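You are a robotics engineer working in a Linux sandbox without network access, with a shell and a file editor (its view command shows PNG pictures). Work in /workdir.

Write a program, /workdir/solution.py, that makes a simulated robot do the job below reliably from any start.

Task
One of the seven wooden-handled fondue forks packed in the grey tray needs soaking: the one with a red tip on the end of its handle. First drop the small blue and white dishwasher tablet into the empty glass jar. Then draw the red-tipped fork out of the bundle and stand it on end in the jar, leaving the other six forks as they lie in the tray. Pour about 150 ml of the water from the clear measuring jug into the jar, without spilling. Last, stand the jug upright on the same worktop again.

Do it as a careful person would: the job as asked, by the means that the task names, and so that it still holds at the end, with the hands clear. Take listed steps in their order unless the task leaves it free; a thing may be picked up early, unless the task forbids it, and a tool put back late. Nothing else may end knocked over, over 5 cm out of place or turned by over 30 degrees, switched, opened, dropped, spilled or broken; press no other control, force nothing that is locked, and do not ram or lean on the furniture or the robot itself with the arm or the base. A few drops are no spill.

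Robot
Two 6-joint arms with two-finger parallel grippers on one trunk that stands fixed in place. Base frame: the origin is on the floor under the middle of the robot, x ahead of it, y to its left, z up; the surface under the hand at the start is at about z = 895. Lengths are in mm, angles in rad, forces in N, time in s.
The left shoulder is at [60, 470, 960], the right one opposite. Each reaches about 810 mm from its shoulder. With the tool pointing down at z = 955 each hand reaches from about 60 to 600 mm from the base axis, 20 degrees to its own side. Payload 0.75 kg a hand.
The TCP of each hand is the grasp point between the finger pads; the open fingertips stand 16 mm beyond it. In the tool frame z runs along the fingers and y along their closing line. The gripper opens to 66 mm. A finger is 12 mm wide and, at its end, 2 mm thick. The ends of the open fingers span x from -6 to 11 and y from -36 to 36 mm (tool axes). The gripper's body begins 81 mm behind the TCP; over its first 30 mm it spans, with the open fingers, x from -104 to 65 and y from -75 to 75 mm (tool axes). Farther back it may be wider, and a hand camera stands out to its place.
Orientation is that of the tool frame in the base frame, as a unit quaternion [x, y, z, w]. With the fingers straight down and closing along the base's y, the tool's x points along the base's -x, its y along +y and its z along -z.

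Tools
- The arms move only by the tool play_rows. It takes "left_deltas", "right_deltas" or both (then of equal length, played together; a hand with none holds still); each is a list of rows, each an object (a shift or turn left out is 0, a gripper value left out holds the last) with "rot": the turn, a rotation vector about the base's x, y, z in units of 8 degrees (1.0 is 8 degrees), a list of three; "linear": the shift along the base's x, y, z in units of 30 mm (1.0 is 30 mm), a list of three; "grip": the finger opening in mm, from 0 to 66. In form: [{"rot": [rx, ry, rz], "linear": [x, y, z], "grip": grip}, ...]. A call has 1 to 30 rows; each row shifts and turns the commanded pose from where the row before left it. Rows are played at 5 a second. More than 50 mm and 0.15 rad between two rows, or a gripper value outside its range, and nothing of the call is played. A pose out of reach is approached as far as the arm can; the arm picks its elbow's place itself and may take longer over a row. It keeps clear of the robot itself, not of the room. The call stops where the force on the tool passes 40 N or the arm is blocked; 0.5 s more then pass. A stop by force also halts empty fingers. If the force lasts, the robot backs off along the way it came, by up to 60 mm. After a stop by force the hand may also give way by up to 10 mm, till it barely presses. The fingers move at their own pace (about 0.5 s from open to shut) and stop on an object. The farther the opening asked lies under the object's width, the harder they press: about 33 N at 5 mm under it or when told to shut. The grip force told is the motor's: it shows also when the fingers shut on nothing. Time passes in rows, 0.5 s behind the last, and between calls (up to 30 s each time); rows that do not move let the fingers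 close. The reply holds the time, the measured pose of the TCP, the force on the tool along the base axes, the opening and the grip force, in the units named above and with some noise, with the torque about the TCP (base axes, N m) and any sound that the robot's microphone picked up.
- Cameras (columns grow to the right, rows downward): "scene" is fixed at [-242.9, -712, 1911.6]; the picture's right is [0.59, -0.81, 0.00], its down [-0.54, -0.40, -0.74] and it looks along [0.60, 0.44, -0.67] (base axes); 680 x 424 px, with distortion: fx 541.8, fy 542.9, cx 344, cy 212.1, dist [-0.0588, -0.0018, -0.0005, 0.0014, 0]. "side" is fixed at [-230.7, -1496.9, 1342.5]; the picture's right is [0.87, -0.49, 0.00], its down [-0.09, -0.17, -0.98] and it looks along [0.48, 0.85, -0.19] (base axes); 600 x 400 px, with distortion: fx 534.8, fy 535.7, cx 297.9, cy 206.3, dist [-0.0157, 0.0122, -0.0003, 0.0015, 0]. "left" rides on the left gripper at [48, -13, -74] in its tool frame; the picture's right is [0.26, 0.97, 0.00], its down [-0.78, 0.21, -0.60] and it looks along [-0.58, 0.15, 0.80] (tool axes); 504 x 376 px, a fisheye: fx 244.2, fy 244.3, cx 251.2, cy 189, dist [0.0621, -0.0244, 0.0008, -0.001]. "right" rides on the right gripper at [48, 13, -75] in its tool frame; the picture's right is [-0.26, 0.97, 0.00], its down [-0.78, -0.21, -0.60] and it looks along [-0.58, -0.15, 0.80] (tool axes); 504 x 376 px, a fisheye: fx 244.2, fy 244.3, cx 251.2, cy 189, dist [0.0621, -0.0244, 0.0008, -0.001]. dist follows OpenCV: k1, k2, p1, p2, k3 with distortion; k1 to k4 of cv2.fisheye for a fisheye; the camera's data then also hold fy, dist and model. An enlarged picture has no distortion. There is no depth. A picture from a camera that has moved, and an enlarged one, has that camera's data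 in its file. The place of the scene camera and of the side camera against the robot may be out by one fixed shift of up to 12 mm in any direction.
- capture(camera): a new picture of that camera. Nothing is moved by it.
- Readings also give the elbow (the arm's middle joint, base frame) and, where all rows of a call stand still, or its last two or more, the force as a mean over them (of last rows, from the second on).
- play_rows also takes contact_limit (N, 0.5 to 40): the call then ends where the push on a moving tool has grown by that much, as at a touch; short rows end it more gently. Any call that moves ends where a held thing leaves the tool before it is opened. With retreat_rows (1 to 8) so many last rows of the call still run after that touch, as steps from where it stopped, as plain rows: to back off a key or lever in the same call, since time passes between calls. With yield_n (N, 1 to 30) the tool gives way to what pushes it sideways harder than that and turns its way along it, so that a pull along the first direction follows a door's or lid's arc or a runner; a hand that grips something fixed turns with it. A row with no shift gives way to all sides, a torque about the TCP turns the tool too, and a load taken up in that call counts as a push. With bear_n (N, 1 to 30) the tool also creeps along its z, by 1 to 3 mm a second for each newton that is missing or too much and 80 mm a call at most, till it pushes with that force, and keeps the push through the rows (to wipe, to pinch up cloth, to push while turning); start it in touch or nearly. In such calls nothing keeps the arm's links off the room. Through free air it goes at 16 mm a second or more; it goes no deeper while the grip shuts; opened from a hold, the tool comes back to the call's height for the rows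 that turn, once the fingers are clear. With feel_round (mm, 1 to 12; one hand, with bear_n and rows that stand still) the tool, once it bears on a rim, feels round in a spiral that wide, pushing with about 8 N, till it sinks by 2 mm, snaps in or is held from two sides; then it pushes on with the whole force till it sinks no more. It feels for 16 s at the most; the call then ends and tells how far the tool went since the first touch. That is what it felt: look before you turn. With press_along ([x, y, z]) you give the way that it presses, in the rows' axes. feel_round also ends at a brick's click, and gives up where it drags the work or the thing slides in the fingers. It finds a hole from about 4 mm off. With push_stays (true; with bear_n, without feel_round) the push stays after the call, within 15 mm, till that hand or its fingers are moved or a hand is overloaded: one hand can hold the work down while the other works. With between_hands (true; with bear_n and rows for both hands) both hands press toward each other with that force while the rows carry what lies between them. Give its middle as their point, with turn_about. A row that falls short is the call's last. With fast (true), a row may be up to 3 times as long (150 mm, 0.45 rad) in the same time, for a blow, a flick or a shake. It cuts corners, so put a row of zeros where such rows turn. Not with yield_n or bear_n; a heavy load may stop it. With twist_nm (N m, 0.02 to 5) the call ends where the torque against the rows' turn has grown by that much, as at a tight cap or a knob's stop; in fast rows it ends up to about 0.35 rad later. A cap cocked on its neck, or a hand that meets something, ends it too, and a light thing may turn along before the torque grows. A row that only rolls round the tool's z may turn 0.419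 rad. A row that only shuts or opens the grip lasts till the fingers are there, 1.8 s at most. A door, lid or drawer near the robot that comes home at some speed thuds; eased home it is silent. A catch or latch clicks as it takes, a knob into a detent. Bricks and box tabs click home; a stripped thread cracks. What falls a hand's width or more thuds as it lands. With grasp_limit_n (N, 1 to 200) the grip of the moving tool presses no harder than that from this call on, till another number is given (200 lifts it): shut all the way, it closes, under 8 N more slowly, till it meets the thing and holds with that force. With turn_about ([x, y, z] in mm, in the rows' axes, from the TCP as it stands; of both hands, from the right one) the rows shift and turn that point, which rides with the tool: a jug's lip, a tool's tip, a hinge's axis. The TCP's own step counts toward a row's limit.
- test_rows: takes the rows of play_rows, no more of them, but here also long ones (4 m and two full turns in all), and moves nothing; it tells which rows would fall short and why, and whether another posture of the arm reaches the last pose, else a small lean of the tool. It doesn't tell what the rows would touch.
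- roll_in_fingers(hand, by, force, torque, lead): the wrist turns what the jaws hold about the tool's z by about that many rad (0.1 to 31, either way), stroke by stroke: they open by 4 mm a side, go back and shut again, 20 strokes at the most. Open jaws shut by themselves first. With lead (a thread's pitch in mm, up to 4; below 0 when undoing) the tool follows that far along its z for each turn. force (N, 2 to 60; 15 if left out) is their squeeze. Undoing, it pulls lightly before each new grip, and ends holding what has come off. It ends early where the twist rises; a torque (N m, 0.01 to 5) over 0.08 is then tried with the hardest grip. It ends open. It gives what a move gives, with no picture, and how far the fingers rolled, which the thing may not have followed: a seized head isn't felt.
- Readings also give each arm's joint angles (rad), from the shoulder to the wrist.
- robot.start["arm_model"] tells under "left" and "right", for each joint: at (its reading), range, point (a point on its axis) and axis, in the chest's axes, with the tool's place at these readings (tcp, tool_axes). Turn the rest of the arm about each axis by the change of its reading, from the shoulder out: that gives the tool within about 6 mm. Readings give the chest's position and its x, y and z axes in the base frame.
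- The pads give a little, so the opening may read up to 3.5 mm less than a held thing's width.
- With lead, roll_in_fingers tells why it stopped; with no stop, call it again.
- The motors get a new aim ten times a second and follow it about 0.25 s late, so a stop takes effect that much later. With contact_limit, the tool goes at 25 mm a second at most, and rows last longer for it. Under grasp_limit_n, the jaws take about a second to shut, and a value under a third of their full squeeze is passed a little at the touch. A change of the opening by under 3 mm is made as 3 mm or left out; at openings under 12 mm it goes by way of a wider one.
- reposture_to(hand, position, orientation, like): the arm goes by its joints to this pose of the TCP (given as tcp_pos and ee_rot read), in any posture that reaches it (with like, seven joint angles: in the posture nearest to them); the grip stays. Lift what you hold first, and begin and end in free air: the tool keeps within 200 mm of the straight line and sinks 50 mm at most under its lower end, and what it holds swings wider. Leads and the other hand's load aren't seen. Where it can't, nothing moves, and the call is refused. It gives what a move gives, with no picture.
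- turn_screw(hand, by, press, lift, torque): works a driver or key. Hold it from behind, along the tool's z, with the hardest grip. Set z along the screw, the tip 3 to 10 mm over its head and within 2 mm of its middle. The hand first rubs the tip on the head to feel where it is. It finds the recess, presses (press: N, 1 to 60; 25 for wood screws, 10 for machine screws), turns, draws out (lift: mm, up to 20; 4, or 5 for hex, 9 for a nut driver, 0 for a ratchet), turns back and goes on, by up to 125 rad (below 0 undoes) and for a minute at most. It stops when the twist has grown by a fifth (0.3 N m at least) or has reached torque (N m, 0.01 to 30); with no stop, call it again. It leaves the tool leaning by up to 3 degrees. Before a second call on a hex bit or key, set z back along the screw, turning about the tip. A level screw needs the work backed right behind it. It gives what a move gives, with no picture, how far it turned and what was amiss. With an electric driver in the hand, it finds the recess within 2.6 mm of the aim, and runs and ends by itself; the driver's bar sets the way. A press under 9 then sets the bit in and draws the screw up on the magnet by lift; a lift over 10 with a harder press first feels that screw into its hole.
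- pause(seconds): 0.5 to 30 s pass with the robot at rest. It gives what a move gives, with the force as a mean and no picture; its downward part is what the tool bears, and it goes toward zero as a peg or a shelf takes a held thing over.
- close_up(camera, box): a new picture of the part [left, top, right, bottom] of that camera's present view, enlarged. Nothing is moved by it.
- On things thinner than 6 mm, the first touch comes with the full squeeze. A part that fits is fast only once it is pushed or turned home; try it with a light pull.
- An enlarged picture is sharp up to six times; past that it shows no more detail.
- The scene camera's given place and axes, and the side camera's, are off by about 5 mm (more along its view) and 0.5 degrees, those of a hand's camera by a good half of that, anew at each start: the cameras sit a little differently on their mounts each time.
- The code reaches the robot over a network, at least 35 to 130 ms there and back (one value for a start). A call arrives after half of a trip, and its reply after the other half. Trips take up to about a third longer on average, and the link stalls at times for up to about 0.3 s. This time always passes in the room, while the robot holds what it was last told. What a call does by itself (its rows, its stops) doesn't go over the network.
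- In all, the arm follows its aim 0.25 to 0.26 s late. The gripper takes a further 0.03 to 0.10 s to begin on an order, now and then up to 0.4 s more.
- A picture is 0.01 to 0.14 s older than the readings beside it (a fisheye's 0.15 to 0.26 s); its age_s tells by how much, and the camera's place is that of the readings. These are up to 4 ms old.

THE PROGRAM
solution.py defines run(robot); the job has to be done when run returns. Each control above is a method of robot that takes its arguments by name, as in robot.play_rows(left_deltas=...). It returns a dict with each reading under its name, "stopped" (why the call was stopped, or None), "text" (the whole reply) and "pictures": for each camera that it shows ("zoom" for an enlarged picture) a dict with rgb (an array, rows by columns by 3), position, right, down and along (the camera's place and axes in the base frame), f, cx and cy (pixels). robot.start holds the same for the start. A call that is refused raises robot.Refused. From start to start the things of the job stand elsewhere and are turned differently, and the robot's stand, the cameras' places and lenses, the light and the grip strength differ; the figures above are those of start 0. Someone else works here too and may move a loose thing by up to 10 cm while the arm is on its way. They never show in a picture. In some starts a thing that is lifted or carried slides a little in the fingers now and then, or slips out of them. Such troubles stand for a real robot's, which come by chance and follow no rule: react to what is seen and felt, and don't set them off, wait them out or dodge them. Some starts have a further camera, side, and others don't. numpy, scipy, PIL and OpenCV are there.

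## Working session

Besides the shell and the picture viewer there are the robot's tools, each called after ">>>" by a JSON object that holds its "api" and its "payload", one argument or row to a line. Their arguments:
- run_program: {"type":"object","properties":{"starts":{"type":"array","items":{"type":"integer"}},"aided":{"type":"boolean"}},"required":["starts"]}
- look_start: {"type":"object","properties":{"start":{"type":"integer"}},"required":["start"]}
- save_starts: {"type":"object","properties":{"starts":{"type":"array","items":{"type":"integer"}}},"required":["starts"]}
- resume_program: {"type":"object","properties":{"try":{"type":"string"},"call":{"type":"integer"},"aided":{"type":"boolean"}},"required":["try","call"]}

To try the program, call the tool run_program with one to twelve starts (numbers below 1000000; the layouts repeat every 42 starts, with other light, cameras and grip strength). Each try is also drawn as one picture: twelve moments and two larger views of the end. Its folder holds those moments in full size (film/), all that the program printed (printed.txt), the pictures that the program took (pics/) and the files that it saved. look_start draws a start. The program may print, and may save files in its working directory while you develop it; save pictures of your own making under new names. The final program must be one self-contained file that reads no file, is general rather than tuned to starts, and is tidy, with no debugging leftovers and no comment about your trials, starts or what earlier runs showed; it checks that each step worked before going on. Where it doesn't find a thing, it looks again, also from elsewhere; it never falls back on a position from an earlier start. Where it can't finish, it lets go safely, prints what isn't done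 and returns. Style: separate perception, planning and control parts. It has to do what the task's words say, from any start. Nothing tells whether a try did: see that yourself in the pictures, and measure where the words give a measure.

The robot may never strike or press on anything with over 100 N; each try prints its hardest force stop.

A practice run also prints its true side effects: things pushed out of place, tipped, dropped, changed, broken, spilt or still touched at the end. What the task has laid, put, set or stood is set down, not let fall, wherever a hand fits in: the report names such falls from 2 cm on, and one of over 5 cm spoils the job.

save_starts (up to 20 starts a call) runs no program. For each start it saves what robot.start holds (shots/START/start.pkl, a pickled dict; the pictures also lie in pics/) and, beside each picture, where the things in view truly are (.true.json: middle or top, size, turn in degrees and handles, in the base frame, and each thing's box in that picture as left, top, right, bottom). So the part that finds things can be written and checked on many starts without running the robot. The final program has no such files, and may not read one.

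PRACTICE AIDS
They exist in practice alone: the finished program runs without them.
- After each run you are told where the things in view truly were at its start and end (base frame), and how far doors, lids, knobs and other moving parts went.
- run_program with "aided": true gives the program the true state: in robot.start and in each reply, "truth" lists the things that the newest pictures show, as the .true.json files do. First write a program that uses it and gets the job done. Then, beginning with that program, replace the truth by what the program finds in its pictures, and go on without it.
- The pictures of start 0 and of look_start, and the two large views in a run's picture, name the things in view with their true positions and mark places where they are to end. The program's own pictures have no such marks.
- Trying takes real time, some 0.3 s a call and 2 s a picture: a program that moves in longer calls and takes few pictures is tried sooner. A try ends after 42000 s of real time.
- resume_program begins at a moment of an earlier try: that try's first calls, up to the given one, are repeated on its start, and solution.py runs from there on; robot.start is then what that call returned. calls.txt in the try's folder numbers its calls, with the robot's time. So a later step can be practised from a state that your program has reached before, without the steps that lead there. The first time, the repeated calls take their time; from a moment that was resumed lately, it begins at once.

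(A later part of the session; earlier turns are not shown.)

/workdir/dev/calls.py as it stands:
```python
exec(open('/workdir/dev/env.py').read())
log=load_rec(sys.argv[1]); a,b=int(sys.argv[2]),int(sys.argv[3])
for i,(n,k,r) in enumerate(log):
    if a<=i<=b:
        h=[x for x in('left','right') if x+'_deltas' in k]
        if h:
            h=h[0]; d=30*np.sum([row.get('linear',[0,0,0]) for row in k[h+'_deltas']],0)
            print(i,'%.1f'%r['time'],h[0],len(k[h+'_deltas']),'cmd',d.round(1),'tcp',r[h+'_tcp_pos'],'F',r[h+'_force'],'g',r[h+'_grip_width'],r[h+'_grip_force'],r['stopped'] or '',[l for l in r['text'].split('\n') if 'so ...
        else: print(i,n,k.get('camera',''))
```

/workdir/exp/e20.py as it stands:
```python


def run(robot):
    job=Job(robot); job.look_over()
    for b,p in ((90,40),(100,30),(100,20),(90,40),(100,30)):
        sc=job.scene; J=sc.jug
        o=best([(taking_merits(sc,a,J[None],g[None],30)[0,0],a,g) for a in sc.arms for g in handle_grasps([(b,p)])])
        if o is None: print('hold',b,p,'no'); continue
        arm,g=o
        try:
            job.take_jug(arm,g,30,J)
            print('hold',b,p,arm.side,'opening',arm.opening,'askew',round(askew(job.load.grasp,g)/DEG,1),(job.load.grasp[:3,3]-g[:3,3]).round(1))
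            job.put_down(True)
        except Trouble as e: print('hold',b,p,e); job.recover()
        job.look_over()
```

>>> {"api": "run_program", "payload": {
  "starts": [5,13,39,40],
  "aided": true
}}

```text
start 5: the program ran to its end; ended at 717 s after 431 calls; force stops 0; side effects: none; picture: runs/054_start5/film.png
truly, at the start (base frame, mm): dishwasher tablet middle [302.0, 8.0, 902.0], turned -87.0 degrees; empty jar middle [440.0, -12.0, 957.0], turned -103.0 degrees; fondue fork middle [370.0, -265.0, 916.0], turned -90.0 degrees; empty jar top [440.0, -12.0, 901.0], turned -103.0 degrees; measuring jug middle [593.0, -184.0, 965.0], turned -9.0 degrees; right worktop top [480.0, -250.0, 895.0], turned -90.0 degrees; fondue fork middle [349.0, -265.0, 916.0], turned -90.0 degrees; fondue fork middle [391.0, -265.0, 916.0], turned -90.0 degrees; thermometer button middle [366.0, -582.0, 917.0], slid to -0.0 (shut 0.0, open 5.0); probe thermometer middle [402.0, -681.0, 904.0], turned -160.0 degrees; fork tray middle [370.0, -268.0, 910.0], turned 0.0 degrees; fondue fork middle [307.0, -265.0, 916.0], turned -90.0 degrees; fondue fork middle [328.0, -265.0, 916.0], turned -90.0 degrees; fondue fork middle [412.0, -265.0, 916.0], turned -90.0 degrees; fondue fork middle [433.0, -265.0, 916.0], turned -90.0 degrees; kettle switch middle [603.0, -438.0, 933.0], turned to 0.0 degrees (shut 0.0, open 14.0)
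truly, at the end (base frame, mm): dishwasher tablet middle [302.0, 8.0, 902.0], turned -87.0 degrees; empty jar middle [440.0, -12.0, 957.0], turned -103.0 degrees; fondue fork middle [370.0, -265.0, 916.0], turned -90.0 degrees; empty jar top [440.0, -12.0, 901.0], turned -103.0 degrees; measuring jug middle [615.0, -164.0, 965.0], turned -21.0 degrees; right worktop top [480.0, -250.0, 895.0], turned -90.0 degrees; fondue fork middle [349.0, -265.0, 916.0], turned -90.0 degrees; fondue fork middle [391.0, -265.0, 916.0], turned -90.0 degrees; thermometer button middle [366.0, -582.0, 917.0], slid to -0.0 (shut 0.0, open 5.0); probe thermometer middle [402.0, -681.0, 904.0], turned -160.0 degrees; cooker front left knob middle [280.0, -870.0, 857.0], turned to 180.0 degrees (shut 180.0, open 0.0); cooker back left knob middle [280.0, -974.0, 857.0], turned to 180.0 degrees (shut 180.0, open 0.0)
truly, parts that move: thermometer button slides from 0 (shut) to 5 (open) mm: -0 at the start, -0 to -0 on the way, -0 at the end; kettle switch turns from 0 (shut) to 14 (open) degrees: 0 at the start, 0 to 0 on the way, 0 at the end; cooker front left knob turns from 180 (shut) to 0 (open) degrees: 180 at the start, 180 to 180 on the way, 180 at the end; cooker back left knob turns from 180 (shut) to 0 (open) degrees: 180 at the start, 180 to 180 on the way, 180 at the end; tap spout turns from -25 (shut) to 55 (open) degrees: 0 at the start, 0 to 0 on the way, 0 at the end; kettle lid turns from 0 (shut) to 82 (open) degrees: -0 at the start, -0 to -0 on the way, -0 at the end; top cutlery drawer slides from 0 (shut) to 410 (open) mm: 0 at the start, 0 to 0 on the way, 0 at the end; compost bucket handle turns from 0 (shut) to 170 (open) degrees: -0 at the start, -0 to -0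 on the way, -0 at the end
hold 90 40 right opening 8.6 askew 6.3 [ 4.8  2.6 -3.8]
hold 100 30 right opening 8.5 askew 6.5 [ 7.3  3.9 -4.9]
hold 100 20 right opening 8.5 askew 6.6 [ 1.1 -2.2 -1.9]
hold 90 40 right opening 11.5 askew 11.6 [-0.1 -6.5  3.2]
hold 100 30 right opening 8.6 askew 5.8 [ 5.7  0.5 -4.2]

start 13: the program ran to its end; ended at 702 s after 444 calls; force stops 0; side effects: none; picture: runs/054_start13/film.png
truly, at the start (base frame, mm): dishwasher tablet middle [307.0, 82.0, 902.0], turned -28.0 degrees; empty jar middle [486.0, 76.0, 957.0], turned 126.0 degrees; fondue fork middle [320.0, -84.0, 916.0], turned -90.0 degrees; empty jar top [486.0, 76.0, 901.0], turned 126.0 degrees; measuring jug middle [543.0, -155.0, 965.0], turned -20.0 degrees; right worktop top [430.0, -300.0, 895.0], turned -90.0 degrees; fondue fork middle [299.0, -84.0, 916.0], turned -90.0 degrees; fondue fork middle [341.0, -84.0, 916.0], turned -90.0 degrees; thermometer button middle [316.0, -632.0, 917.0], slid to -0.0 (shut 0.0, open 5.0); probe thermometer middle [352.0, -731.0, 904.0], turned -160.0 degrees; kettle switch middle [553.0, -488.0, 933.0], turned to 0.0 degrees (shut 0.0, open 14.0); kettle lid middle [651.0, -435.0, 1110.0], turned to -0.0 degrees (shut 0.0, open 82.0); tap spout middle [605.0, 640.0, 1033.0], turned to 0.0 degrees (shut -25.0, open 55.0); kettle middle [650.0, -463.0, 1009.0], turned -90.0 degrees; top utensil drawer middle [445.0, -555.0, 796.0], slid to 0.0 (shut 0.0, open 410.0); kettle base middle [650.0, -432.0, 906.0], turned -90.0 degrees
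truly, at the end (base frame, mm): dishwasher tablet middle [307.0, 82.0, 902.0], turned -28.0 degrees; empty jar middle [486.0, 76.0, 957.0], turned 126.0 degrees; fondue fork middle [320.0, -84.0, 916.0], turned -90.0 degrees; empty jar top [486.0, 76.0, 901.0], turned 126.0 degrees; measuring jug middle [542.0, -143.0, 965.0], turned -19.0 degrees; right worktop top [430.0, -300.0, 895.0], turned -90.0 degrees; fondue fork middle [299.0, -84.0, 916.0], turned -90.0 degrees; fondue fork middle [341.0, -84.0, 916.0], turned -90.0 degrees; thermometer button middle [316.0, -632.0, 917.0], slid to -0.0 (shut 0.0, open 5.0); probe thermometer middle [352.0, -731.0, 904.0], turned -160.0 degrees; cooker front left knob middle [230.0, -920.0, 857.0], turned to 180.0 degrees (shut 180.0, open 0.0)
truly, parts that move: thermometer button slides from 0 (shut) to 5 (open) mm: -0 at the start, -0 to -0 on the way, -0 at the end; kettle switch turns from 0 (shut) to 14 (open) degrees: 0 at the start, 0 to 0 on the way, 0 at the end; kettle lid turns from 0 (shut) to 82 (open) degrees: -0 at the start, -0 to -0 on the way, -0 at the end; tap spout turns from -25 (shut) to 55 (open) degrees: 0 at the start, 0 to 0 on the way, 0 at the end; top utensil drawer slides from 0 (shut) to 410 (open) mm: 0 at the start, 0 to 0 on the way, 0 at the end; cooker front left knob turns from 180 (shut) to 0 (open) degrees: 180 at the start, 180 to 180 on the way, 180 at the end; kitchen tap lever turns from 0 (shut) to 32 (open) degrees: -0 at the start, -0 to -0 on the way, -0 at the end; top cutlery drawer slides from 0 (shut) to 410 (open) mm: 0 at the start, 0 to 0 on the way, 0 at the end
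hold 90 40 right opening 11.0 askew 9.9 [-0.8 -6.2 -1.4]
hold 100 30 right opening 8.3 askew 8.9 [-0.7  2.2  5.3]
hold 100 20 right opening 8.1 askew 6.1 [ 1.4 -1.5 -0.7]
hold 90 40 right opening 8.7 askew 7.6 [-0.1 -3.6 -1.9]
hold 100 30 right opening 8.5 askew 8.9 [-2.3  3.   6.3]

start 39: the program crashed; ended at 532 s after 318 calls; force stops 0; side effects: none; picture: runs/054_start39/film.png
truly, at the start (base frame, mm): dishwasher tablet middle [455.0, -117.0, 902.0], turned 134.0 degrees; empty jar middle [394.0, 13.0, 957.0], turned -127.0 degrees; fondue fork middle [370.0, -284.0, 916.0], turned -90.0 degrees; empty jar top [394.0, 13.0, 901.0], turned -127.0 degrees; measuring jug middle [583.0, -184.0, 965.0], turned -2.0 degrees; right worktop top [480.0, -350.0, 895.0], turned -90.0 degrees; fondue fork middle [349.0, -284.0, 916.0], turned -90.0 degrees; fondue fork middle [391.0, -284.0, 916.0], turned -90.0 degrees; fork tray middle [370.0, -287.0, 910.0], turned 0.0 degrees; thermometer button middle [366.0, -682.0, 917.0], slid to -0.0 (shut 0.0, open 5.0); fondue fork middle [307.0, -284.0, 916.0], turned -90.0 degrees; fondue fork middle [328.0, -284.0, 916.0], turned -90.0 degrees; fondue fork middle [412.0, -284.0, 916.0], turned -90.0 degrees; fondue fork middle [433.0, -284.0, 916.0], turned -90.0 degrees; probe thermometer middle [402.0, -781.0, 904.0], turned -160.0 degrees; kettle switch middle [603.0, -538.0, 933.0], turned to 0.0 degrees (shut 0.0, open 14.0)
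truly, at the end (base frame, mm): dishwasher tablet middle [455.0, -117.0, 902.0], turned 134.0 degrees; empty jar middle [394.0, 13.0, 957.0], turned -127.0 degrees; fondue fork middle [370.0, -284.0, 916.0], turned -90.0 degrees; empty jar top [394.0, 13.0, 901.0], turned -127.0 degrees; measuring jug middle [593.0, -201.0, 965.0], turned 42.0 degrees; right worktop top [480.0, -350.0, 895.0], turned -90.0 degrees; fondue fork middle [349.0, -284.0, 916.0], turned -90.0 degrees; fondue fork middle [391.0, -284.0, 916.0], turned -90.0 degrees; fondue fork middle [433.0, -284.0, 916.0], turned -90.0 degrees; fondue fork middle [412.0, -284.0, 916.0], turned -90.0 degrees; fork tray middle [370.0, -287.0, 910.0], turned 0.0 degrees; fondue fork middle [328.0, -284.0, 916.0], turned -90.0 degrees; kettle switch middle [603.0, -538.0, 933.0], turned to 0.0 degrees (shut 0.0, open 14.0); kettle base middle [700.0, -482.0, 906.0], turned -90.0 degrees; kettle middle [700.0, -513.0, 1009.0], turned -90.0 degrees; fondue fork middle [307.0, -284.0, 916.0], turned -90.0 degrees
truly, parts that move: thermometer button slides from 0 (shut) to 5 (open) mm: -0 at the start, -0 to -0 on the way, -0 at the end; kettle switch turns from 0 (shut) to 14 (open) degrees: 0 at the start, 0 to 0 on the way, 0 at the end; tap spout turns from -25 (shut) to 55 (open) degrees: 0 at the start, 0 to 0 on the way, 0 at the end; cooker front left knob turns from 180 (shut) to 0 (open) degrees: 180 at the start, 180 to 180 on the way, 180 at the end; kettle lid turns from 0 (shut) to 82 (open) degrees: -0 at the start, -0 to -0 on the way, -0 at the end; top cutlery drawer slides from 0 (shut) to 410 (open) mm: 0 at the start, 0 to 0 on the way, 0 at the end; kitchen tap lever turns from 0 (shut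) to 32 (open) degrees: -0 at the start, -0 to -0 on the way, -0 at the end; compost bucket handle turns from 0 (shut) to 170 (open) degrees: -0 at the start, -0 to -0 on the way, -0 at the end
hold 90 40 right opening 10.6 askew 9.8 [-1.1 -5.1 -3.1]
hold 100 30 right opening 8.6 askew 9.2 [ 3.5 -9.1 -6.2]
hold 100 20 right opening 8.2 askew 5.8 [-0.1 -4.   0.4]
hold 90 40 right opening 8.8 askew 8.6 [ 2.6 -6.2 -3.9]
Traceback (most recent call last):
  File "solution.py", line 2631, in run
    try: _run2(robot)
         ~~~~~^^^^^^^
  File "solution.py", line 2612, in run
    try: _run(r)
         ~~~~^^^
  File "solution.py", line 2571, in run
    job.look_over()
    ~~~~~~~~~~~~~^^
  File "solution.py", line 2262, in look_over
    self.park(arm)
    ~~~~~~~~~^^^^^
  File "solution.py", line 2118, in park
    self.travel(arm, q, arm.opening)
    ~~~~~~~~~~~^^^^^^^^^^^^^^^^^^^^^
  File "solution.py", line 2112, in travel
    raise Trouble(f"the {arm.side} arm cannot set out")
<run_path>.Trouble: the right arm cannot set out

start 40: the program ran to its end; ended at 464 s after 277 calls; force stops 0; side effects: none; picture: runs/054_start40/film.png
truly, at the start (base frame, mm): dishwasher tablet middle [306.0, 105.0, 902.0], turned 146.0 degrees; empty jar middle [496.0, 38.0, 957.0], turned 96.0 degrees; fondue fork middle [320.0, -78.0, 916.0], turned -90.0 degrees; empty jar top [496.0, 38.0, 901.0], turned 96.0 degrees; measuring jug middle [494.0, -110.0, 965.0], turned 168.0 degrees; right worktop top [430.0, -350.0, 895.0], turned -90.0 degrees; fondue fork middle [299.0, -78.0, 916.0], turned -90.0 degrees; fondue fork middle [341.0, -78.0, 916.0], turned -90.0 degrees; thermometer button middle [316.0, -682.0, 917.0], slid to -0.0 (shut 0.0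, open 5.0); kettle switch middle [553.0, -538.0, 933.0], turned to 0.0 degrees (shut 0.0, open 14.0); tap spout middle [605.0, 590.0, 1033.0], turned to 0.0 degrees (shut -25.0, open 55.0); kettle lid middle [651.0, -485.0, 1110.0], turned to -0.0 degrees (shut 0.0, open 82.0); probe thermometer middle [352.0, -781.0, 904.0], turned -160.0 degrees; kettle middle [650.0, -513.0, 1009.0], turned -90.0 degrees; top utensil drawer middle [445.0, -605.0, 796.0], slid to 0.0 (shut 0.0, open 410.0); kitchen tap lever middle [714.0, 552.0, 1085.0], turned to -0.0 degrees (shut 0.0, open 32.0)
truly, at the end (base frame, mm): dishwasher tablet middle [306.0, 105.0, 902.0], turned 146.0 degrees; empty jar middle [496.0, 38.0, 957.0], turned 96.0 degrees; fondue fork middle [320.0, -78.0, 916.0], turned -90.0 degrees; empty jar top [496.0, 38.0, 901.0], turned 96.0 degrees; measuring jug middle [498.0, -111.0, 965.0], turned 169.0 degrees; right worktop top [430.0, -350.0, 895.0], turned -90.0 degrees; fondue fork middle [299.0, -78.0, 916.0], turned -90.0 degrees; fondue fork middle [341.0, -78.0, 916.0], turned -90.0 degrees; thermometer button middle [316.0, -682.0, 917.0], slid to -0.0 (shut 0.0, open 5.0); probe thermometer middle [352.0, -781.0, 904.0], turned -160.0 degrees; cooker front left knob middle [230.0, -970.0, 857.0], turned to 180.0 degrees (shut 180.0, open 0.0)
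truly, parts that move: thermometer button slides from 0 (shut) to 5 (open) mm: -0 at the start, -0 to -0 on the way, -0 at the end; kettle switch turns from 0 (shut) to 14 (open) degrees: 0 at the start, 0 to 0 on the way, 0 at the end; tap spout turns from -25 (shut) to 55 (open) degrees: 0 at the start, 0 to 0 on the way, 0 at the end; kettle lid turns from 0 (shut) to 82 (open) degrees: -0 at the start, -0 to -0 on the way, -0 at the end; top utensil drawer slides from 0 (shut) to 410 (open) mm: 0 at the start, 0 to 0 on the way, 0 at the end; kitchen tap lever turns from 0 (shut) to 32 (open) degrees: -0 at the start, -0 to -0 on the way, -0 at the end; cooker front left knob turns from 180 (shut) to 0 (open) degrees: 180 at the start, 180 to 180 on the way, 180 at the end; top cutlery drawer slides from 0 (shut) to 410 (open) mm: 0 at the start, 0 to 0 on the way, 0 at the end
hold 90 40 right opening 11.4 askew 7.7 [2.  6.9 1.5]
hold 100 30 right opening 9.1 askew 7.0 [ 2.5  7.4 -3.2]
hold 100 20 no
hold 90 40 right opening 11.4 askew 5.6 [2.5 8.6 1.7]
hold 100 30 no
```

```bash
cd /workdir && cp out/solution_052.py solution.py; for s in 5 13 39 40; do echo "## $s"; grep -v "tablet shares\|standing votes\|levels\|refind" runs/054_start$s/log.txt | cut -c1-150; done
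```

```text
## 5
      tablet likeness [0.91, 0.11, 0.51, 0.42] [303.   9.  11.]
      tablet likeness [0.2, 0.06, 0.1, 0.12] [ 392. -145.   34.]
      tablet likeness [0.14, 0.22, 0.26, 0.22] [ 625. -368.   55.]
      wood [124. 122. 119.]
   found [[303.0, 8.0], [370.0, -140.0], [442.0, -12.0], [618.0, -188.0]] -10 in jar False False water 204
      reach in 10.3
      reach in 9.5
      opening [9.0, 8.6, 8.6]
      held 0.88 163 [-5  0  3 -1  1  2] tilt 5.4
hold 90 40 right opening 8.6 askew 6.3 [ 4.8  2.6 -3.8]
      held 0.87 163 [ 0  3 -3  0  0  2] tilt 0.7
   put down [ 618. -188.] 4.5
      tablet likeness [0.92, 0.06, 0.52, 0.41] [303.   9.  11.]
      tablet likeness [0.12, 0.02, 0.13, 0.12] [ 392. -145.   34.]
      wood [140. 136. 127.]
   found [[302.0, 8.0], [370.0, -140.0], [442.0, -12.0], [623.0, -186.0]] -11 in jar False False water 203
      reach in 11.3
      reach in 9.5
      opening [8.6, 8.5, 8.5]
      held 1.02 1 [-6  1  6 -1 -1  5] tilt 3.8
hold 100 30 right opening 8.5 askew 6.5 [ 7.3  3.9 -4.9]
      held 0.96 1 [ 0  1 -2 -1  1  1] tilt 1.9
   put down [ 623. -186.] 6.2
      tablet likeness [0.92, 0.1, 0.53, 0.44] [303.   9.  11.]
      tablet likeness [0.13, 0.01, 0.11, 0.12] [ 392. -145.   34.]
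      wood [141. 136. 126.]
   found [[302.0, 8.0], [370.0, -140.0], [442.0, -12.0], [631.0, -180.0]] -11 in jar False False water 204
      opening [9.0, 8.5, 8.5]
      held 1.09 1 [-3  1  0 -2  1  0] tilt 6.4
hold 100 20 right opening 8.5 askew 6.6 [ 1.1 -2.2 -1.9]
      held 1.17 1 [ 1  1 -1  0  0  1] tilt 0.9
   put down [ 631. -180.] 1.1
      tablet likeness [0.92, 0.11, 0.52, 0.41] [303.   9.  11.]
      tablet likeness [0.18, 0.02, 0.14, 0.13] [ 392. -145.   34.]
      wood [138. 134. 125.]
   found [[302.0, 8.0], [370.0, -140.0], [442.0, -12.0], [634.0, -178.0]] -12 in jar False False water 204
      reach in 11.5
      reach in 11.2
      opening [11.5, 11.5, 11.5]
      held 0.89 163 [ 0 17 -3 10  0 -2] tilt 10.8
hold 90 40 right opening 11.5 askew 11.6 [-0.1 -6.5  3.2]
      held 0.95 163 [-1 -3  1 -3  0  0] tilt 2.7
   put down [ 634. -178.] -0.1
      tablet likeness [0.92, 0.11, 0.53, 0.44] [303.   9.  11.]
      tablet likeness [0.19, 0.02, 0.13, 0.13] [ 392. -146.   34.]
      wood [140. 134. 124.]
   found [[302.0, 8.0], [370.0, -140.0], [442.0, -12.0], [632.0, -178.0]] -23 in jar False False water 204
      reach in 10.1
      opening [8.8, 8.6, 8.6]
      held 0.89 163 [-5  3  4 -1  0  3] tilt 4.0
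hold 100 30 right opening 8.6 askew 5.8 [ 5.7  0.5 -4.2]
      held 0.97 1 [-1 -2  1 -1  0  2] tilt 1.2
   put down [ 632. -178.] 5.6
      tablet likeness [0.91, 0.09, 0.53, 0.42] [303.   9.  11.]
      tablet likeness [0.19, 0.02, 0.12, 0.13] [ 392. -145.   34.]
      wood [143. 137. 128.]
   found [[302.0, 8.0], [370.0, -139.0], [442.0, -12.0], [638.0, -173.0]] -20 in jar False False water 204
## 13
      tablet likeness [0.87, 0.06, 0.39, 0.32] [306.  82.  11.]
      tablet likeness [0.18, 0.01, 0.14, 0.14] [341.  36.  34.]
      wood [131. 121. 103.]
   found [[306.0, 82.0], [320.0, 41.0], [486.0, 76.0], [566.0, -163.0]] -20 in jar False False water 210
      reach in 9.7
      reach in 10.6
      opening [11.3, 10.8, 11.0]
      held 1.02 1 [-6  5 -5  1  5 -2] tilt 9.9
hold 90 40 right opening 11.0 askew 9.9 [-0.8 -6.2 -1.4]
      held 1.15 1 [-1  1  0  0  0  1] tilt 0.7
   put down [ 566. -163.] -0.2
      tablet likeness [0.88, 0.05, 0.4, 0.52] [306.  80.  10.]
      tablet likeness [0.22, -0.0, 0.11, 0.14] [341.  36.  34.]
      wood [131. 121. 105.]
   found [[306.0, 81.0], [320.0, 41.0], [486.0, 76.0], [566.0, -161.0]] -20 in jar False False water 209
      reach in 11.5
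      reach in 9.4
      opening [8.5, 8.3, 8.3]
      held 0.99 163 [-1  6 -8 -1  2  6] tilt 6.7
hold 100 30 right opening 8.3 askew 8.9 [-0.7  2.2  5.3]
      held 1.04 1 [-1  1  1  0  0  0] tilt 0.3
   put down [ 566. -161.] -0.2
      tablet likeness [0.88, 0.03, 0.39, 0.52] [306.  80.  10.]
      tablet likeness [0.2, -0.01, 0.16, 0.14] [341.  36.  34.]
      wood [135. 124. 107.]
   found [[306.0, 82.0], [320.0, 41.0], [486.0, 76.0], [566.0, -158.0]] -19 in jar False False water 208
      opening [8.3, 8.1, 8.1]
      held 1.07 1 [-3  3 -1  0  1  1] tilt 4.9
hold 100 20 right opening 8.1 askew 6.1 [ 1.4 -1.5 -0.7]
      held 1.09 1 [-1  0  1  0  0  0] tilt 0.4
   put down [ 566. -158.] 1.0
      tablet likeness [0.87, 0.04, 0.54, 0.54] [305.  78.   7.]
      tablet likeness [0.16, 0.01, 0.15, 0.16] [341.  36.  34.]
      tablet likeness [0.15, 0.23, 0.26, 0.18] [ 579. -413.   52.]
      wood [137. 127. 109.]
   found [[306.0, 83.0], [320.0, 41.0], [486.0, 76.0], [566.0, -157.0]] -19 in jar False False water 208
      reach in 10.1
      reach in 9.4
      opening [9.0, 8.7, 8.7]
      held 0.9 163 [-3  4 -2  0  3  0] tilt 7.7
hold 90 40 right opening 8.7 askew 7.6 [-0.1 -3.6 -1.9]
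      held 1.12 1 [-1  0  0 -2  0  2] tilt 1.6
   put down [ 566. -157.] 1.4
      tablet likeness [0.88, 0.06, 0.39, 0.51] [306.  80.  10.]
      tablet likeness [0.18, 0.01, 0.17, 0.16] [341.  36.  34.]
      wood [136. 126. 109.]
   found [[306.0, 82.0], [320.0, 40.0], [486.0, 76.0], [567.0, -157.0]] -17 in jar False False water 208
      reach in 11.0
      reach in 9.4
      opening [9.0, 8.5, 8.5]
      held 1.01 163 [ 0  6 -9  1  2  5] tilt 7.2
hold 100 30 right opening 8.5 askew 8.9 [-2.3  3.   6.3]
      held 1.08 1 [-2  1  2 -1  0  1] tilt 0.6
   put down [ 567. -157.] 1.0
      tablet likeness [0.88, 0.04, 0.39, 0.51] [306.  80.  10.]
      tablet likeness [0.2, -0.01, 0.17, 0.15] [341.  36.  34.]
      tablet likeness [0.11, 0.17, 0.28, 0.25] [ 594. -429.   49.]
      wood [131. 122. 106.]
   found [[306.0, 82.0], [320.0, 40.0], [486.0, 76.0], [565.0, -151.0]] -19 in jar False False water 208
## 39
      tablet likeness [0.91, 0.1, 0.58, 0.5] [ 456. -120.   11.]
      tablet likeness [0.15, 0.01, 0.14, 0.16] [ 392. -167.   34.]
      wood [93. 90. 84.]
   found [[456.0, -120.0], [371.0, -162.0], [395.0, 11.0], [609.0, -187.0]] -1 in jar False False water 214
      reach in 11.4
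      reach in 11.4
      opening [10.9, 10.6, 10.6]
      held 1.2 1 [-5  5 -4  1  5 -1] tilt 9.6
hold 90 40 right opening 10.6 askew 9.8 [-1.1 -5.1 -3.1]
      held 1.3 1 [ 0  0  1 -1  0  0] tilt 0.9
   put down [ 609. -187.] 1.4
      tablet likeness [0.88, 0.08, 0.52, 0.48] [ 455. -120.   11.]
      tablet likeness [0.2, 0.07, 0.17, 0.16] [ 392. -167.   34.]
      wood [111. 105.  94.]
   found [[456.0, -120.0], [370.0, -162.0], [395.0, 11.0], [611.0, -186.0]] 1 in jar False False water 214
      reach in 11.5
      reach in 10.9
      opening [9.1, 8.6, 8.6]
      held 1.14 163 [-6 15  4 -3  1  6] tilt 6.0
hold 100 30 right opening 8.6 askew 9.2 [ 3.5 -9.1 -6.2]
      held 1.16 1 [ 1 -2  2 -1 -1 -2] tilt 1.3
   put down [ 611. -186.] 6.8
      tablet likeness [0.87, 0.06, 0.52, 0.48] [ 454. -119.   13.]
      tablet likeness [0.2, 0.03, 0.18, 0.18] [ 392. -167.   34.]
      tablet likeness [0.07, 0.09, 0.05, 0.07] [ 671. -500.   40.]
      wood [112. 106.  95.]
   found [[456.0, -120.0], [370.0, -162.0], [395.0, 11.0], [614.0, -188.0]] 1 in jar False False water 214
      opening [8.3, 8.2, 8.2]
      held 1.24 1 [-1  4 -2  0  1  0] tilt 5.1
hold 100 20 right opening 8.2 askew 5.8 [-0.1 -4.   0.4]
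      held 1.23 1 [ 0  0  3 -1  0  0] tilt 0.4
   put down [ 614. -188.] 0.9
      tablet likeness [0.89, 0.07, 0.53, 0.48] [ 455. -120.   11.]
      tablet likeness [0.25, 0.03, 0.15, 0.15] [ 392. -167.   34.]
      wood [115. 109.  98.]
   found [[456.0, -120.0], [370.0, -162.0], [395.0, 11.0], [613.0, -187.0]] 2 in jar False False water 214
      reach in 11.4
      reach in 10.2
      opening [9.1, 8.8, 8.8]
      held 1.11 163 [-5 13  2 -1  1  6] tilt 5.6
hold 90 40 right opening 8.8 askew 8.6 [ 2.6 -6.2 -3.9]
      held 1.02 163 [-13 -18 -22 -39  13  30] tilt 40.9
   put down [ 613. -187.] 10.3
## 40
      tablet likeness [0.91, 0.03, 0.48, 0.56] [305. 106.  11.]
      tablet likeness [0.2, -0.0, 0.18, 0.17] [341.  42.  34.]
      wood [142. 132. 110.]
   found [[305.0, 106.0], [320.0, 48.0], [498.0, 38.0], [472.0, -105.0]] 168 in jar False False water 194
      reach in 11.4
      reach in 11.4
      opening [11.4, 11.4, 11.4]
      held 1.26 1 [-6 -9 -5  0  3 -1] tilt 8.1
hold 90 40 right opening 11.4 askew 7.7 [2.  6.9 1.5]
      held 1.27 1 [-1  1  1  1  1  1] tilt 1.2
   put down [ 472. -105.] 0.9
      tablet likeness [0.2, -0.01, 0.19, 0.21] [341.  42.  34.]
      tablet likeness [0.9, 0.06, 0.54, 0.53] [306. 106.  11.]
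      wood [141. 131. 110.]
   found [[306.0, 105.0], [320.0, 48.0], [498.0, 38.0], [473.0, -104.0]] 168 in jar False False water 194
      reach in 11.4
      reach in 10.9
      opening [9.3, 9.1, 9.1]
      held 1.32 1 [ -3 -13   3   1   0  -5] tilt 5.2
hold 100 30 right opening 9.1 askew 7.0 [ 2.5  7.4 -3.2]
      held 1.34 1 [ 1 -1  1  0  0  0] tilt 0.5
   put down [ 473. -104.] 2.0
      tablet likeness [0.17, 0.01, 0.12, 0.18] [341.  42.  34.]
      tablet likeness [0.9, 0.07, 0.54, 0.54] [306. 106.  11.]
      wood [145. 133. 113.]
   found [[306.0, 106.0], [320.0, 48.0], [498.0, 38.0], [475.0, -107.0]] 169 in jar False False water 194
hold 100 20 no
      reach in 11.4
      reach in 11.4
      opening [11.4, 11.4, 11.4]
      held 1.26 1 [-3 -8 -3  0  1  0] tilt 6.2
hold 90 40 right opening 11.4 askew 5.6 [2.5 8.6 1.7]
      held 1.28 1 [-1  0  0  1  1  0] tilt 0.5
   put down [ 475. -107.] 1.1
      tablet likeness [0.2, 0.02, 0.1, 0.2] [341.  42.  34.]
      tablet likeness [0.9, 0.08, 0.52, 0.54] [306. 106.  11.]
      wood [146. 134. 114.]
   found [[306.0, 106.0], [320.0, 48.0], [498.0, 38.0], [476.0, -107.0]] 169 in jar False False water 194
hold 100 30 no
```

```bash
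cd /workdir && OMP_NUM_THREADS=1 python3 dev/calls.py 054_start39 270 320 | cut -c1-200
```

```text
270 pause 
271 capture right
272 close_up right
273 close_up scene
274 467.7 r 2 cmd [ 0.1  3.3 -5.3] tcp [528.2, -229.4, 987.1] F [5.0, -0.1, 7.0] g 30.1 0.0  
275 469.6 r 6 cmd [-0.5  8.5 -8.4] tcp [527.3, -221.4, 977.2] F [5.3, -1.0, 6.9] g 30.1 0.0  
276 471.4 r 6 cmd [ 2.3 10.7 -3.1] tcp [526.7, -210.8, 970.1] F [-17.0, -5.0, -0.8] g 30.1 0.1  
277 pause 
278 capture right
279 close_up right
280 close_up scene
281 474.9 r 6 cmd [-0.3 12.1 -0.6] tcp [525.7, -198.7, 968.5] F [-18.7, -5.2, -1.8] g 30.1 0.1  
282 476.8 r 6 cmd [ 0.4 11.8  0.9] tcp [526.7, -187.6, 969.7] F [-18.7, -7.7, -1.1] g 30.1 0.1  
283 477.9 r 2 cmd [-0.8  7.6 -0.1] tcp [526.0, -180.1, 970.0] F [-18.2, -7.2, -1.5] g 30.1 0.0  
284 479.1 r 2 cmd [0 0 0] tcp [527.1, -179.3, 970.7] F [-20.7, -7.2, -0.2] g 11.4 32.9  
285 480.2 r 2 cmd [0 0 0] tcp [527.4, -179.1, 971.2] F [-10.0, -3.0, 0.4] g 19.4 0.0  
286 481.2 r 2 cmd [-0.3  7.   0.1] tcp [526.0, -173.9, 970.2] F [-18.4, -8.1, -0.6] g 19.4 0.2  
287 482.3 r 2 cmd [1.  2.1 1.5] tcp [529.1, -172.0, 970.9] F [-3.5, -3.8, 1.9] g 19.4 0.0  
288 483.5 r 2 cmd [0 0 0] tcp [529.1, -171.7, 971.1] F [-20.2, -6.8, 0.6] g 10.2 33.1  
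289 484.8 r 2 cmd [0 0 0] tcp [529.2, -171.2, 971.7] F [-7.9, -4.6, 1.0] g 19.4 0.0  
290 485.8 r 2 cmd [-0.3  7.   0.1] tcp [526.6, -164.6, 971.4] F [-16.9, -8.3, -1.8] g 19.4 0.1  
291 486.8 r 2 cmd [ 2.2 -1.3  0.4] tcp [529.3, -164.0, 971.5] F [-19.8, -6.8, -1.4] g 19.4 0.1  
292 488.1 r 2 cmd [0 0 0] tcp [530.0, -164.2, 972.1] F [-20.0, -6.0, 1.2] g 9.1 33.2  
293 490.3 r 8 cmd [-4.9  1.1 47.2] tcp [528.1, -162.0, 988.4] F [-2.0, -0.4, -12.9] g 8.8 32.9  
294 493.0 r 10 cmd [-2.7 -5.9 68.3] tcp [528.8, -165.6, 1059.0] F [-3.7, 0.0, -13.8] g 8.8 32.8  
295 pause 
296 capture right
297 close_up right
298 close_up scene
299 501.8 r 10 cmd [  3.9 -19.2 -40.5] tcp [529.2, -188.3, 1047.0] F [3.9, 0.9, 4.0] g 8.2 32.6  
300 pause 
301 capture right
302 close_up right
303 close_up scene
304 512.8 r 20 cmd [ 21.1 -55.   19.1] tcp [547.6, -239.9, 1059.1] F [-21.2, 0.8, -2.7] g 8.2 32.9  
305 515.3 r 9 cmd [  0.7  -3.9 -53.3] tcp [548.5, -243.9, 1010.5] F [2.8, 1.4, 1.5] g 8.2 33.2  
306 516.3 r 2 cmd [ 2.4  0.4 -4.3] tcp [548.7, -244.1, 1002.4] F [-19.1, -0.2, 0.3] g 8.2 32.7  
307 517.4 r 2 cmd [ -0.1   0.4 -11.1] tcp [549.5, -244.1, 996.2] F [-4.8, -0.9, 1.9] g 8.2 33.2  
308 518.4 r 2 cmd [ 0.   0.5 -7. ] tcp [550.0, -243.7, 989.7] F [-3.1, -1.5, 1.3] g 8.2 32.9  
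309 519.5 r 2 cmd [-1.  -0.  -5.5] tcp [551.0, -244.0, 985.2] F [5.3, 0.0, 1.9] g 8.2 33.0  
310 520.5 r 2 cmd [-2.   0.4 -7.8] tcp [549.9, -243.9, 984.2] F [-4.6, 0.6, 6.2] g 8.2 33.2  
311 521.5 r 2 cmd [ 0.6  0.3 -7.7] tcp [549.9, -244.0, 984.0] F [-3.0, -0.5, 9.3] g 8.2 32.5  
312 522.6 r 2 cmd [ 0.5  0.7 27.9] tcp [549.9, -243.9, 984.2] F [-5.2, -1.1, -4.7] g 8.2 32.9  
313 523.9 r 2 cmd [0 0 0] tcp [549.9, -243.7, 984.6] F [-3.8, -0.7, -4.4] g 30.2 0.1  
314 524.9 r 2 cmd [0 0 0] tcp [550.1, -243.6, 984.8] F [-3.3, -0.9, -4.2] g 30.2 0.1  
315 526.8 r 6 cmd [ -0.8  -0.1 -23.2] tcp [549.9, -243.7, 978.3] F [4.7, 0.1, 4.3] g 30.2 0.1  
316 527.8 r 2 cmd [-0.  -0.  -8.6] tcp [549.0, -243.0, 969.8] F [3.5, 0.0, 3.6] g 30.2 0.1  
317 530.0 r 8 cmd [  4.1 -31.8   3. ] tcp [552.2, -273.5, 969.2] F [-10.2, 1.0, 2.8] g 30.2 0.0  
318 532.1 r 7 cmd [ -0.9 -35.3  -1. ] tcp [550.3, -308.5, 968.3] F [-13.6, 2.5, 2.6] g 30.2 0.0  
```

View /workdir/runs/054_start39/film.png

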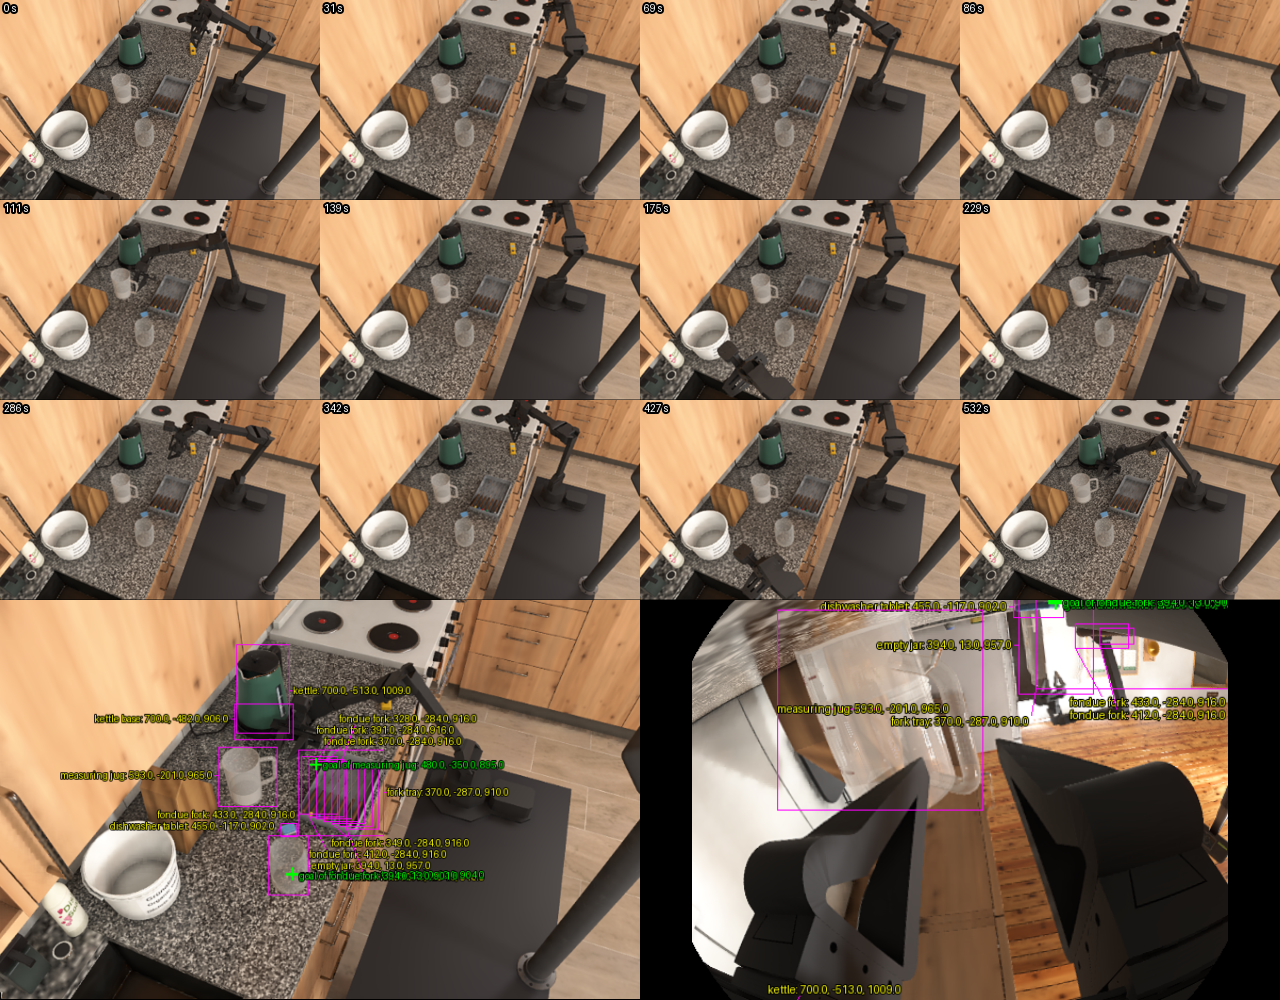

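```bash
cd /workdir; cat dev/t_margin.py; sed -n 86,189p parts/f_space.py; nproc
```

```text
"""Planner margins: every layout with jittered things; prints what fails."""
exec(open('/workdir/dev/env.py').read())
import time
def gn(g): return ('H' if g[2,3]<110 else 'R%d/'%round(np.arctan2(g[1,3],g[0,3])/DEG))+'%d,%d'%(round(np.arctan2(g[1,2],g[0,2])/DEG),round(np.arcsin(-g[2,2])/DEG))
def jittered(s,rng):
    sc=fake_scene(s); cov=sc.room.covered
    cov=ndimage.shift(cov,rng.integers(-1,2,2)*(rng.random(2)<0.5),order=0,mode='nearest')|cov
    j=lambda T,sg,yaw:nudged(T,np.r_[rng.normal(0,sg,2),0,0,0,rng.normal(0,yaw*DEG)])
    return Scene(sc.arms,sc.room.front+rng.integers(-3,4),cov,j(sc.tablet,2,3),j(sc.fork,2,0.5),j(sc.jar,2.5,0),j(sc.jug,2.5,3))
for s in (map(int,sys.argv[1:]) if sys.argv[1:] else range(42)):
    rng=np.random.default_rng(s); outs=[]; t=time.time()
    for n in range(int(os.environ.get('N',5))):
        sc=jittered(s,rng); out=''
        if plan_tablet(sc) is None: out+='NOTABLET '
        sc.tablet_in_jar=np.r_[rng.uniform(-14,14,2),0]; holds=footholds(sc)
        p=plan_fork(sc,holds)
        if p is None: outs.append(out+'NOFORK'); continue
        poses=plan_standing(sc,*p,holds)[1]; sc.fork_in_jar=inverse(sc.jar)@poses[3]@inverse(p[1])
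        out+='[%d] '%round(np.arctan2(*sc.fork_in_jar[1::-1,3])/DEG)
        for k in range(4):
            r,p=plan_jug(sc,k)
            if r is None: break
            out+='%s%s>'%(r[0].side[0],gn(r[1])); sc.jug=nudged(r[3],np.r_[rng.normal(0,3,2),0,0,0,rng.normal(0,4*DEG)])
        outs.append(out+('NOPOUR' if p is None else p.arm.side[0]+gn(p.grasp)+' %.1f'%p.worth))
    print(s,' | '.join(outs),'%.0fs'%(time.time()-t),flush=True)
    def covered_near(self, centre, radius):
        """What lies on the worktop round a place, as balls."""
        cells = map_cells(self.CELL)[::2, ::2][self.covered[::2, ::2]]
        return balls(on_top(cells[np.linalg.norm(cells - centre[:2], axis=1) < radius], 15), 17)

    def distance(self, points):
        x, z = points[..., 0] - self.front, points[..., 2]
        return np.min([beside_or_over(self._lookup(self.to_tall, points), z - TOP - self.TALL),
                       beside_or_over(self.CUPBOARDS - x, self.CUPBOARD_FOOT - z), self.WALL - x], 0)


def beside_or_over(beside, over):
    """The distance from a block, given how far a point lies beside it and over it."""
    return np.hypot(np.maximum(beside, 0), np.maximum(over, 0)) + np.minimum(np.maximum(beside, over), 0)


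def shortest_way(points, passable):
    """The indices of points on the way from the first to the second, trying legs only as they are needed; or None."""
    lengths, passed = np.linalg.norm(points[:, None] - points, axis=-1) + 60, set()
    for _ in range(250):
        before = csgraph.dijkstra(lengths, indices=0, return_predecessors=True)[1]
        if before[1] < 0:
            break
        way = [1]
        while way[0]:
            way.insert(0, before[way[0]])
        for a, b in zip(way, way[1:]):
            if (a, b) not in passed and not passable(a, b):
                lengths[a, b] = lengths[b, a] = np.inf
                break
            passed.add((a, b))
        else:
            return way
    return None


class Space:
    """Where a figure may go among the room, upright vessels (pose, radius, height) and other bodies."""

    def __init__(self, figure, room, vessels=(), bodies=(), low=False):
        self.figure, self.room, self.vessels, self.low = figure, room, vessels, low
        self.bodies = np.concatenate([NO_BALLS, *bodies])
        self.heavy = False  # under a heavy load a stretched elbow is shunned, as its friction would stop the arm

    def clearance(self, q):
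        """How far the figure is from touching anything, at joint angles (n, 6); -1 in a bad posture."""
        if len(q) > 200:
            return np.concatenate([self.clearance(part) for part in np.array_split(q, len(q) // 100)])
        result = np.full(len(q), -1.0)
        good = ease(self.figure.kinematics, q) > 0
        links, hand = self.figure.at(q[good])
        body = np.concatenate([links[:, 2:], hand], 1)
        points, height = body[..., :3], body[..., 2] - TOP
        distances = [self.room.distance(points)]
        if self.low:
            distances.append(beside_or_over(self.room.bare_around(points), height - LOW))
            distances.append(height + 20)
        else:
            distances.append(height - LOW)
        for T, radius, top in self.vessels:
            distances.append(beside_or_over(np.linalg.norm(points[..., :2] - T[:2, 3], axis=-1) - radius, height - top))
        result[good] = np.min([(np.min(distances, 0) - body[..., 3]).min(1), gaps(body, self.bodies),
                               gaps(hand, links[:, :7]) + 20], 0)
        return np.fmin(result, 150 * (self.figure.kinematics.bend(q) - 0.4)) if self.heavy else result

    def route(self, start, goal, low, high, scale, joints=lambda states: states):
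        """A short way between two states by way of others between low and high, as joint angles; or None.

        scale turns a state's numbers into something like mm; joints gives the joint angles of states.
        """
        def leg(a, b):
            return joints(np.linspace(a, b, int(np.abs((b - a) * scale).max() / 12) + 2))

        def passable(a, b, margin):
            """Whether a leg keeps the margin, or draws away from things where it has an end nearer to them."""
            q = leg(a, b)
            room, ahead = self.clearance(q), np.linspace(0, 0.1 * np.linalg.norm((b - a) * scale), len(q))
            least = np.minimum(np.minimum(room[0] + ahead, room[-1] + ahead[::-1]) - 2, margin)
            return np.all(room >= least) and np.abs(np.diff(q, axis=0)).max() < 0.25

        chance = np.random.default_rng(0)
        nearby = np.linspace(start, goal, 200) + chance.normal(size=(200, len(start))) * 110 / scale
        others = np.vstack([np.clip(nearby, low, high), chance.uniform(low, high, (500, len(start)))])
        room = self.clearance(joints(others))
        for margin in (35, 22, 12):
            states = np.vstack([start, goal, others[room > margin + 5][:160]])
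            way = shortest_way(states * scale, lambda a, b: passable(states[a], states[b], margin))
            if way is None:
                continue
            way = states[way]
            for share in (0.6, 0.4, 0.4, 0.2, 0.2, 0.1):  # pull the way tight
                for k in range(1, len(way) - 1):
                    state = way[k] + share * ((way[k - 1] + way[k + 1]) / 2 - way[k])
                    free = self.clearance(joints(state[None]))[0] > margin
                    if free and all(passable(state, way[j], margin) for j in (k - 1, k + 1)):
                        way[k] = state
            return np.concatenate([leg(a, b) for a, b in zip(way, way[1:])])
        return None

    def joint_route(self, start, goal):
        kinematics = self.figure.kinematics
        low, high = np.minimum(start, goal) - 0.6, np.maximum(start, goal) + 0.6
        low, high = np.maximum(low, kinematics.low), np.minimum(high, kinematics.high)
        return self.route(start, goal, low, high, np.array([450, 450, 350, 170, 200, 110]))
2
```

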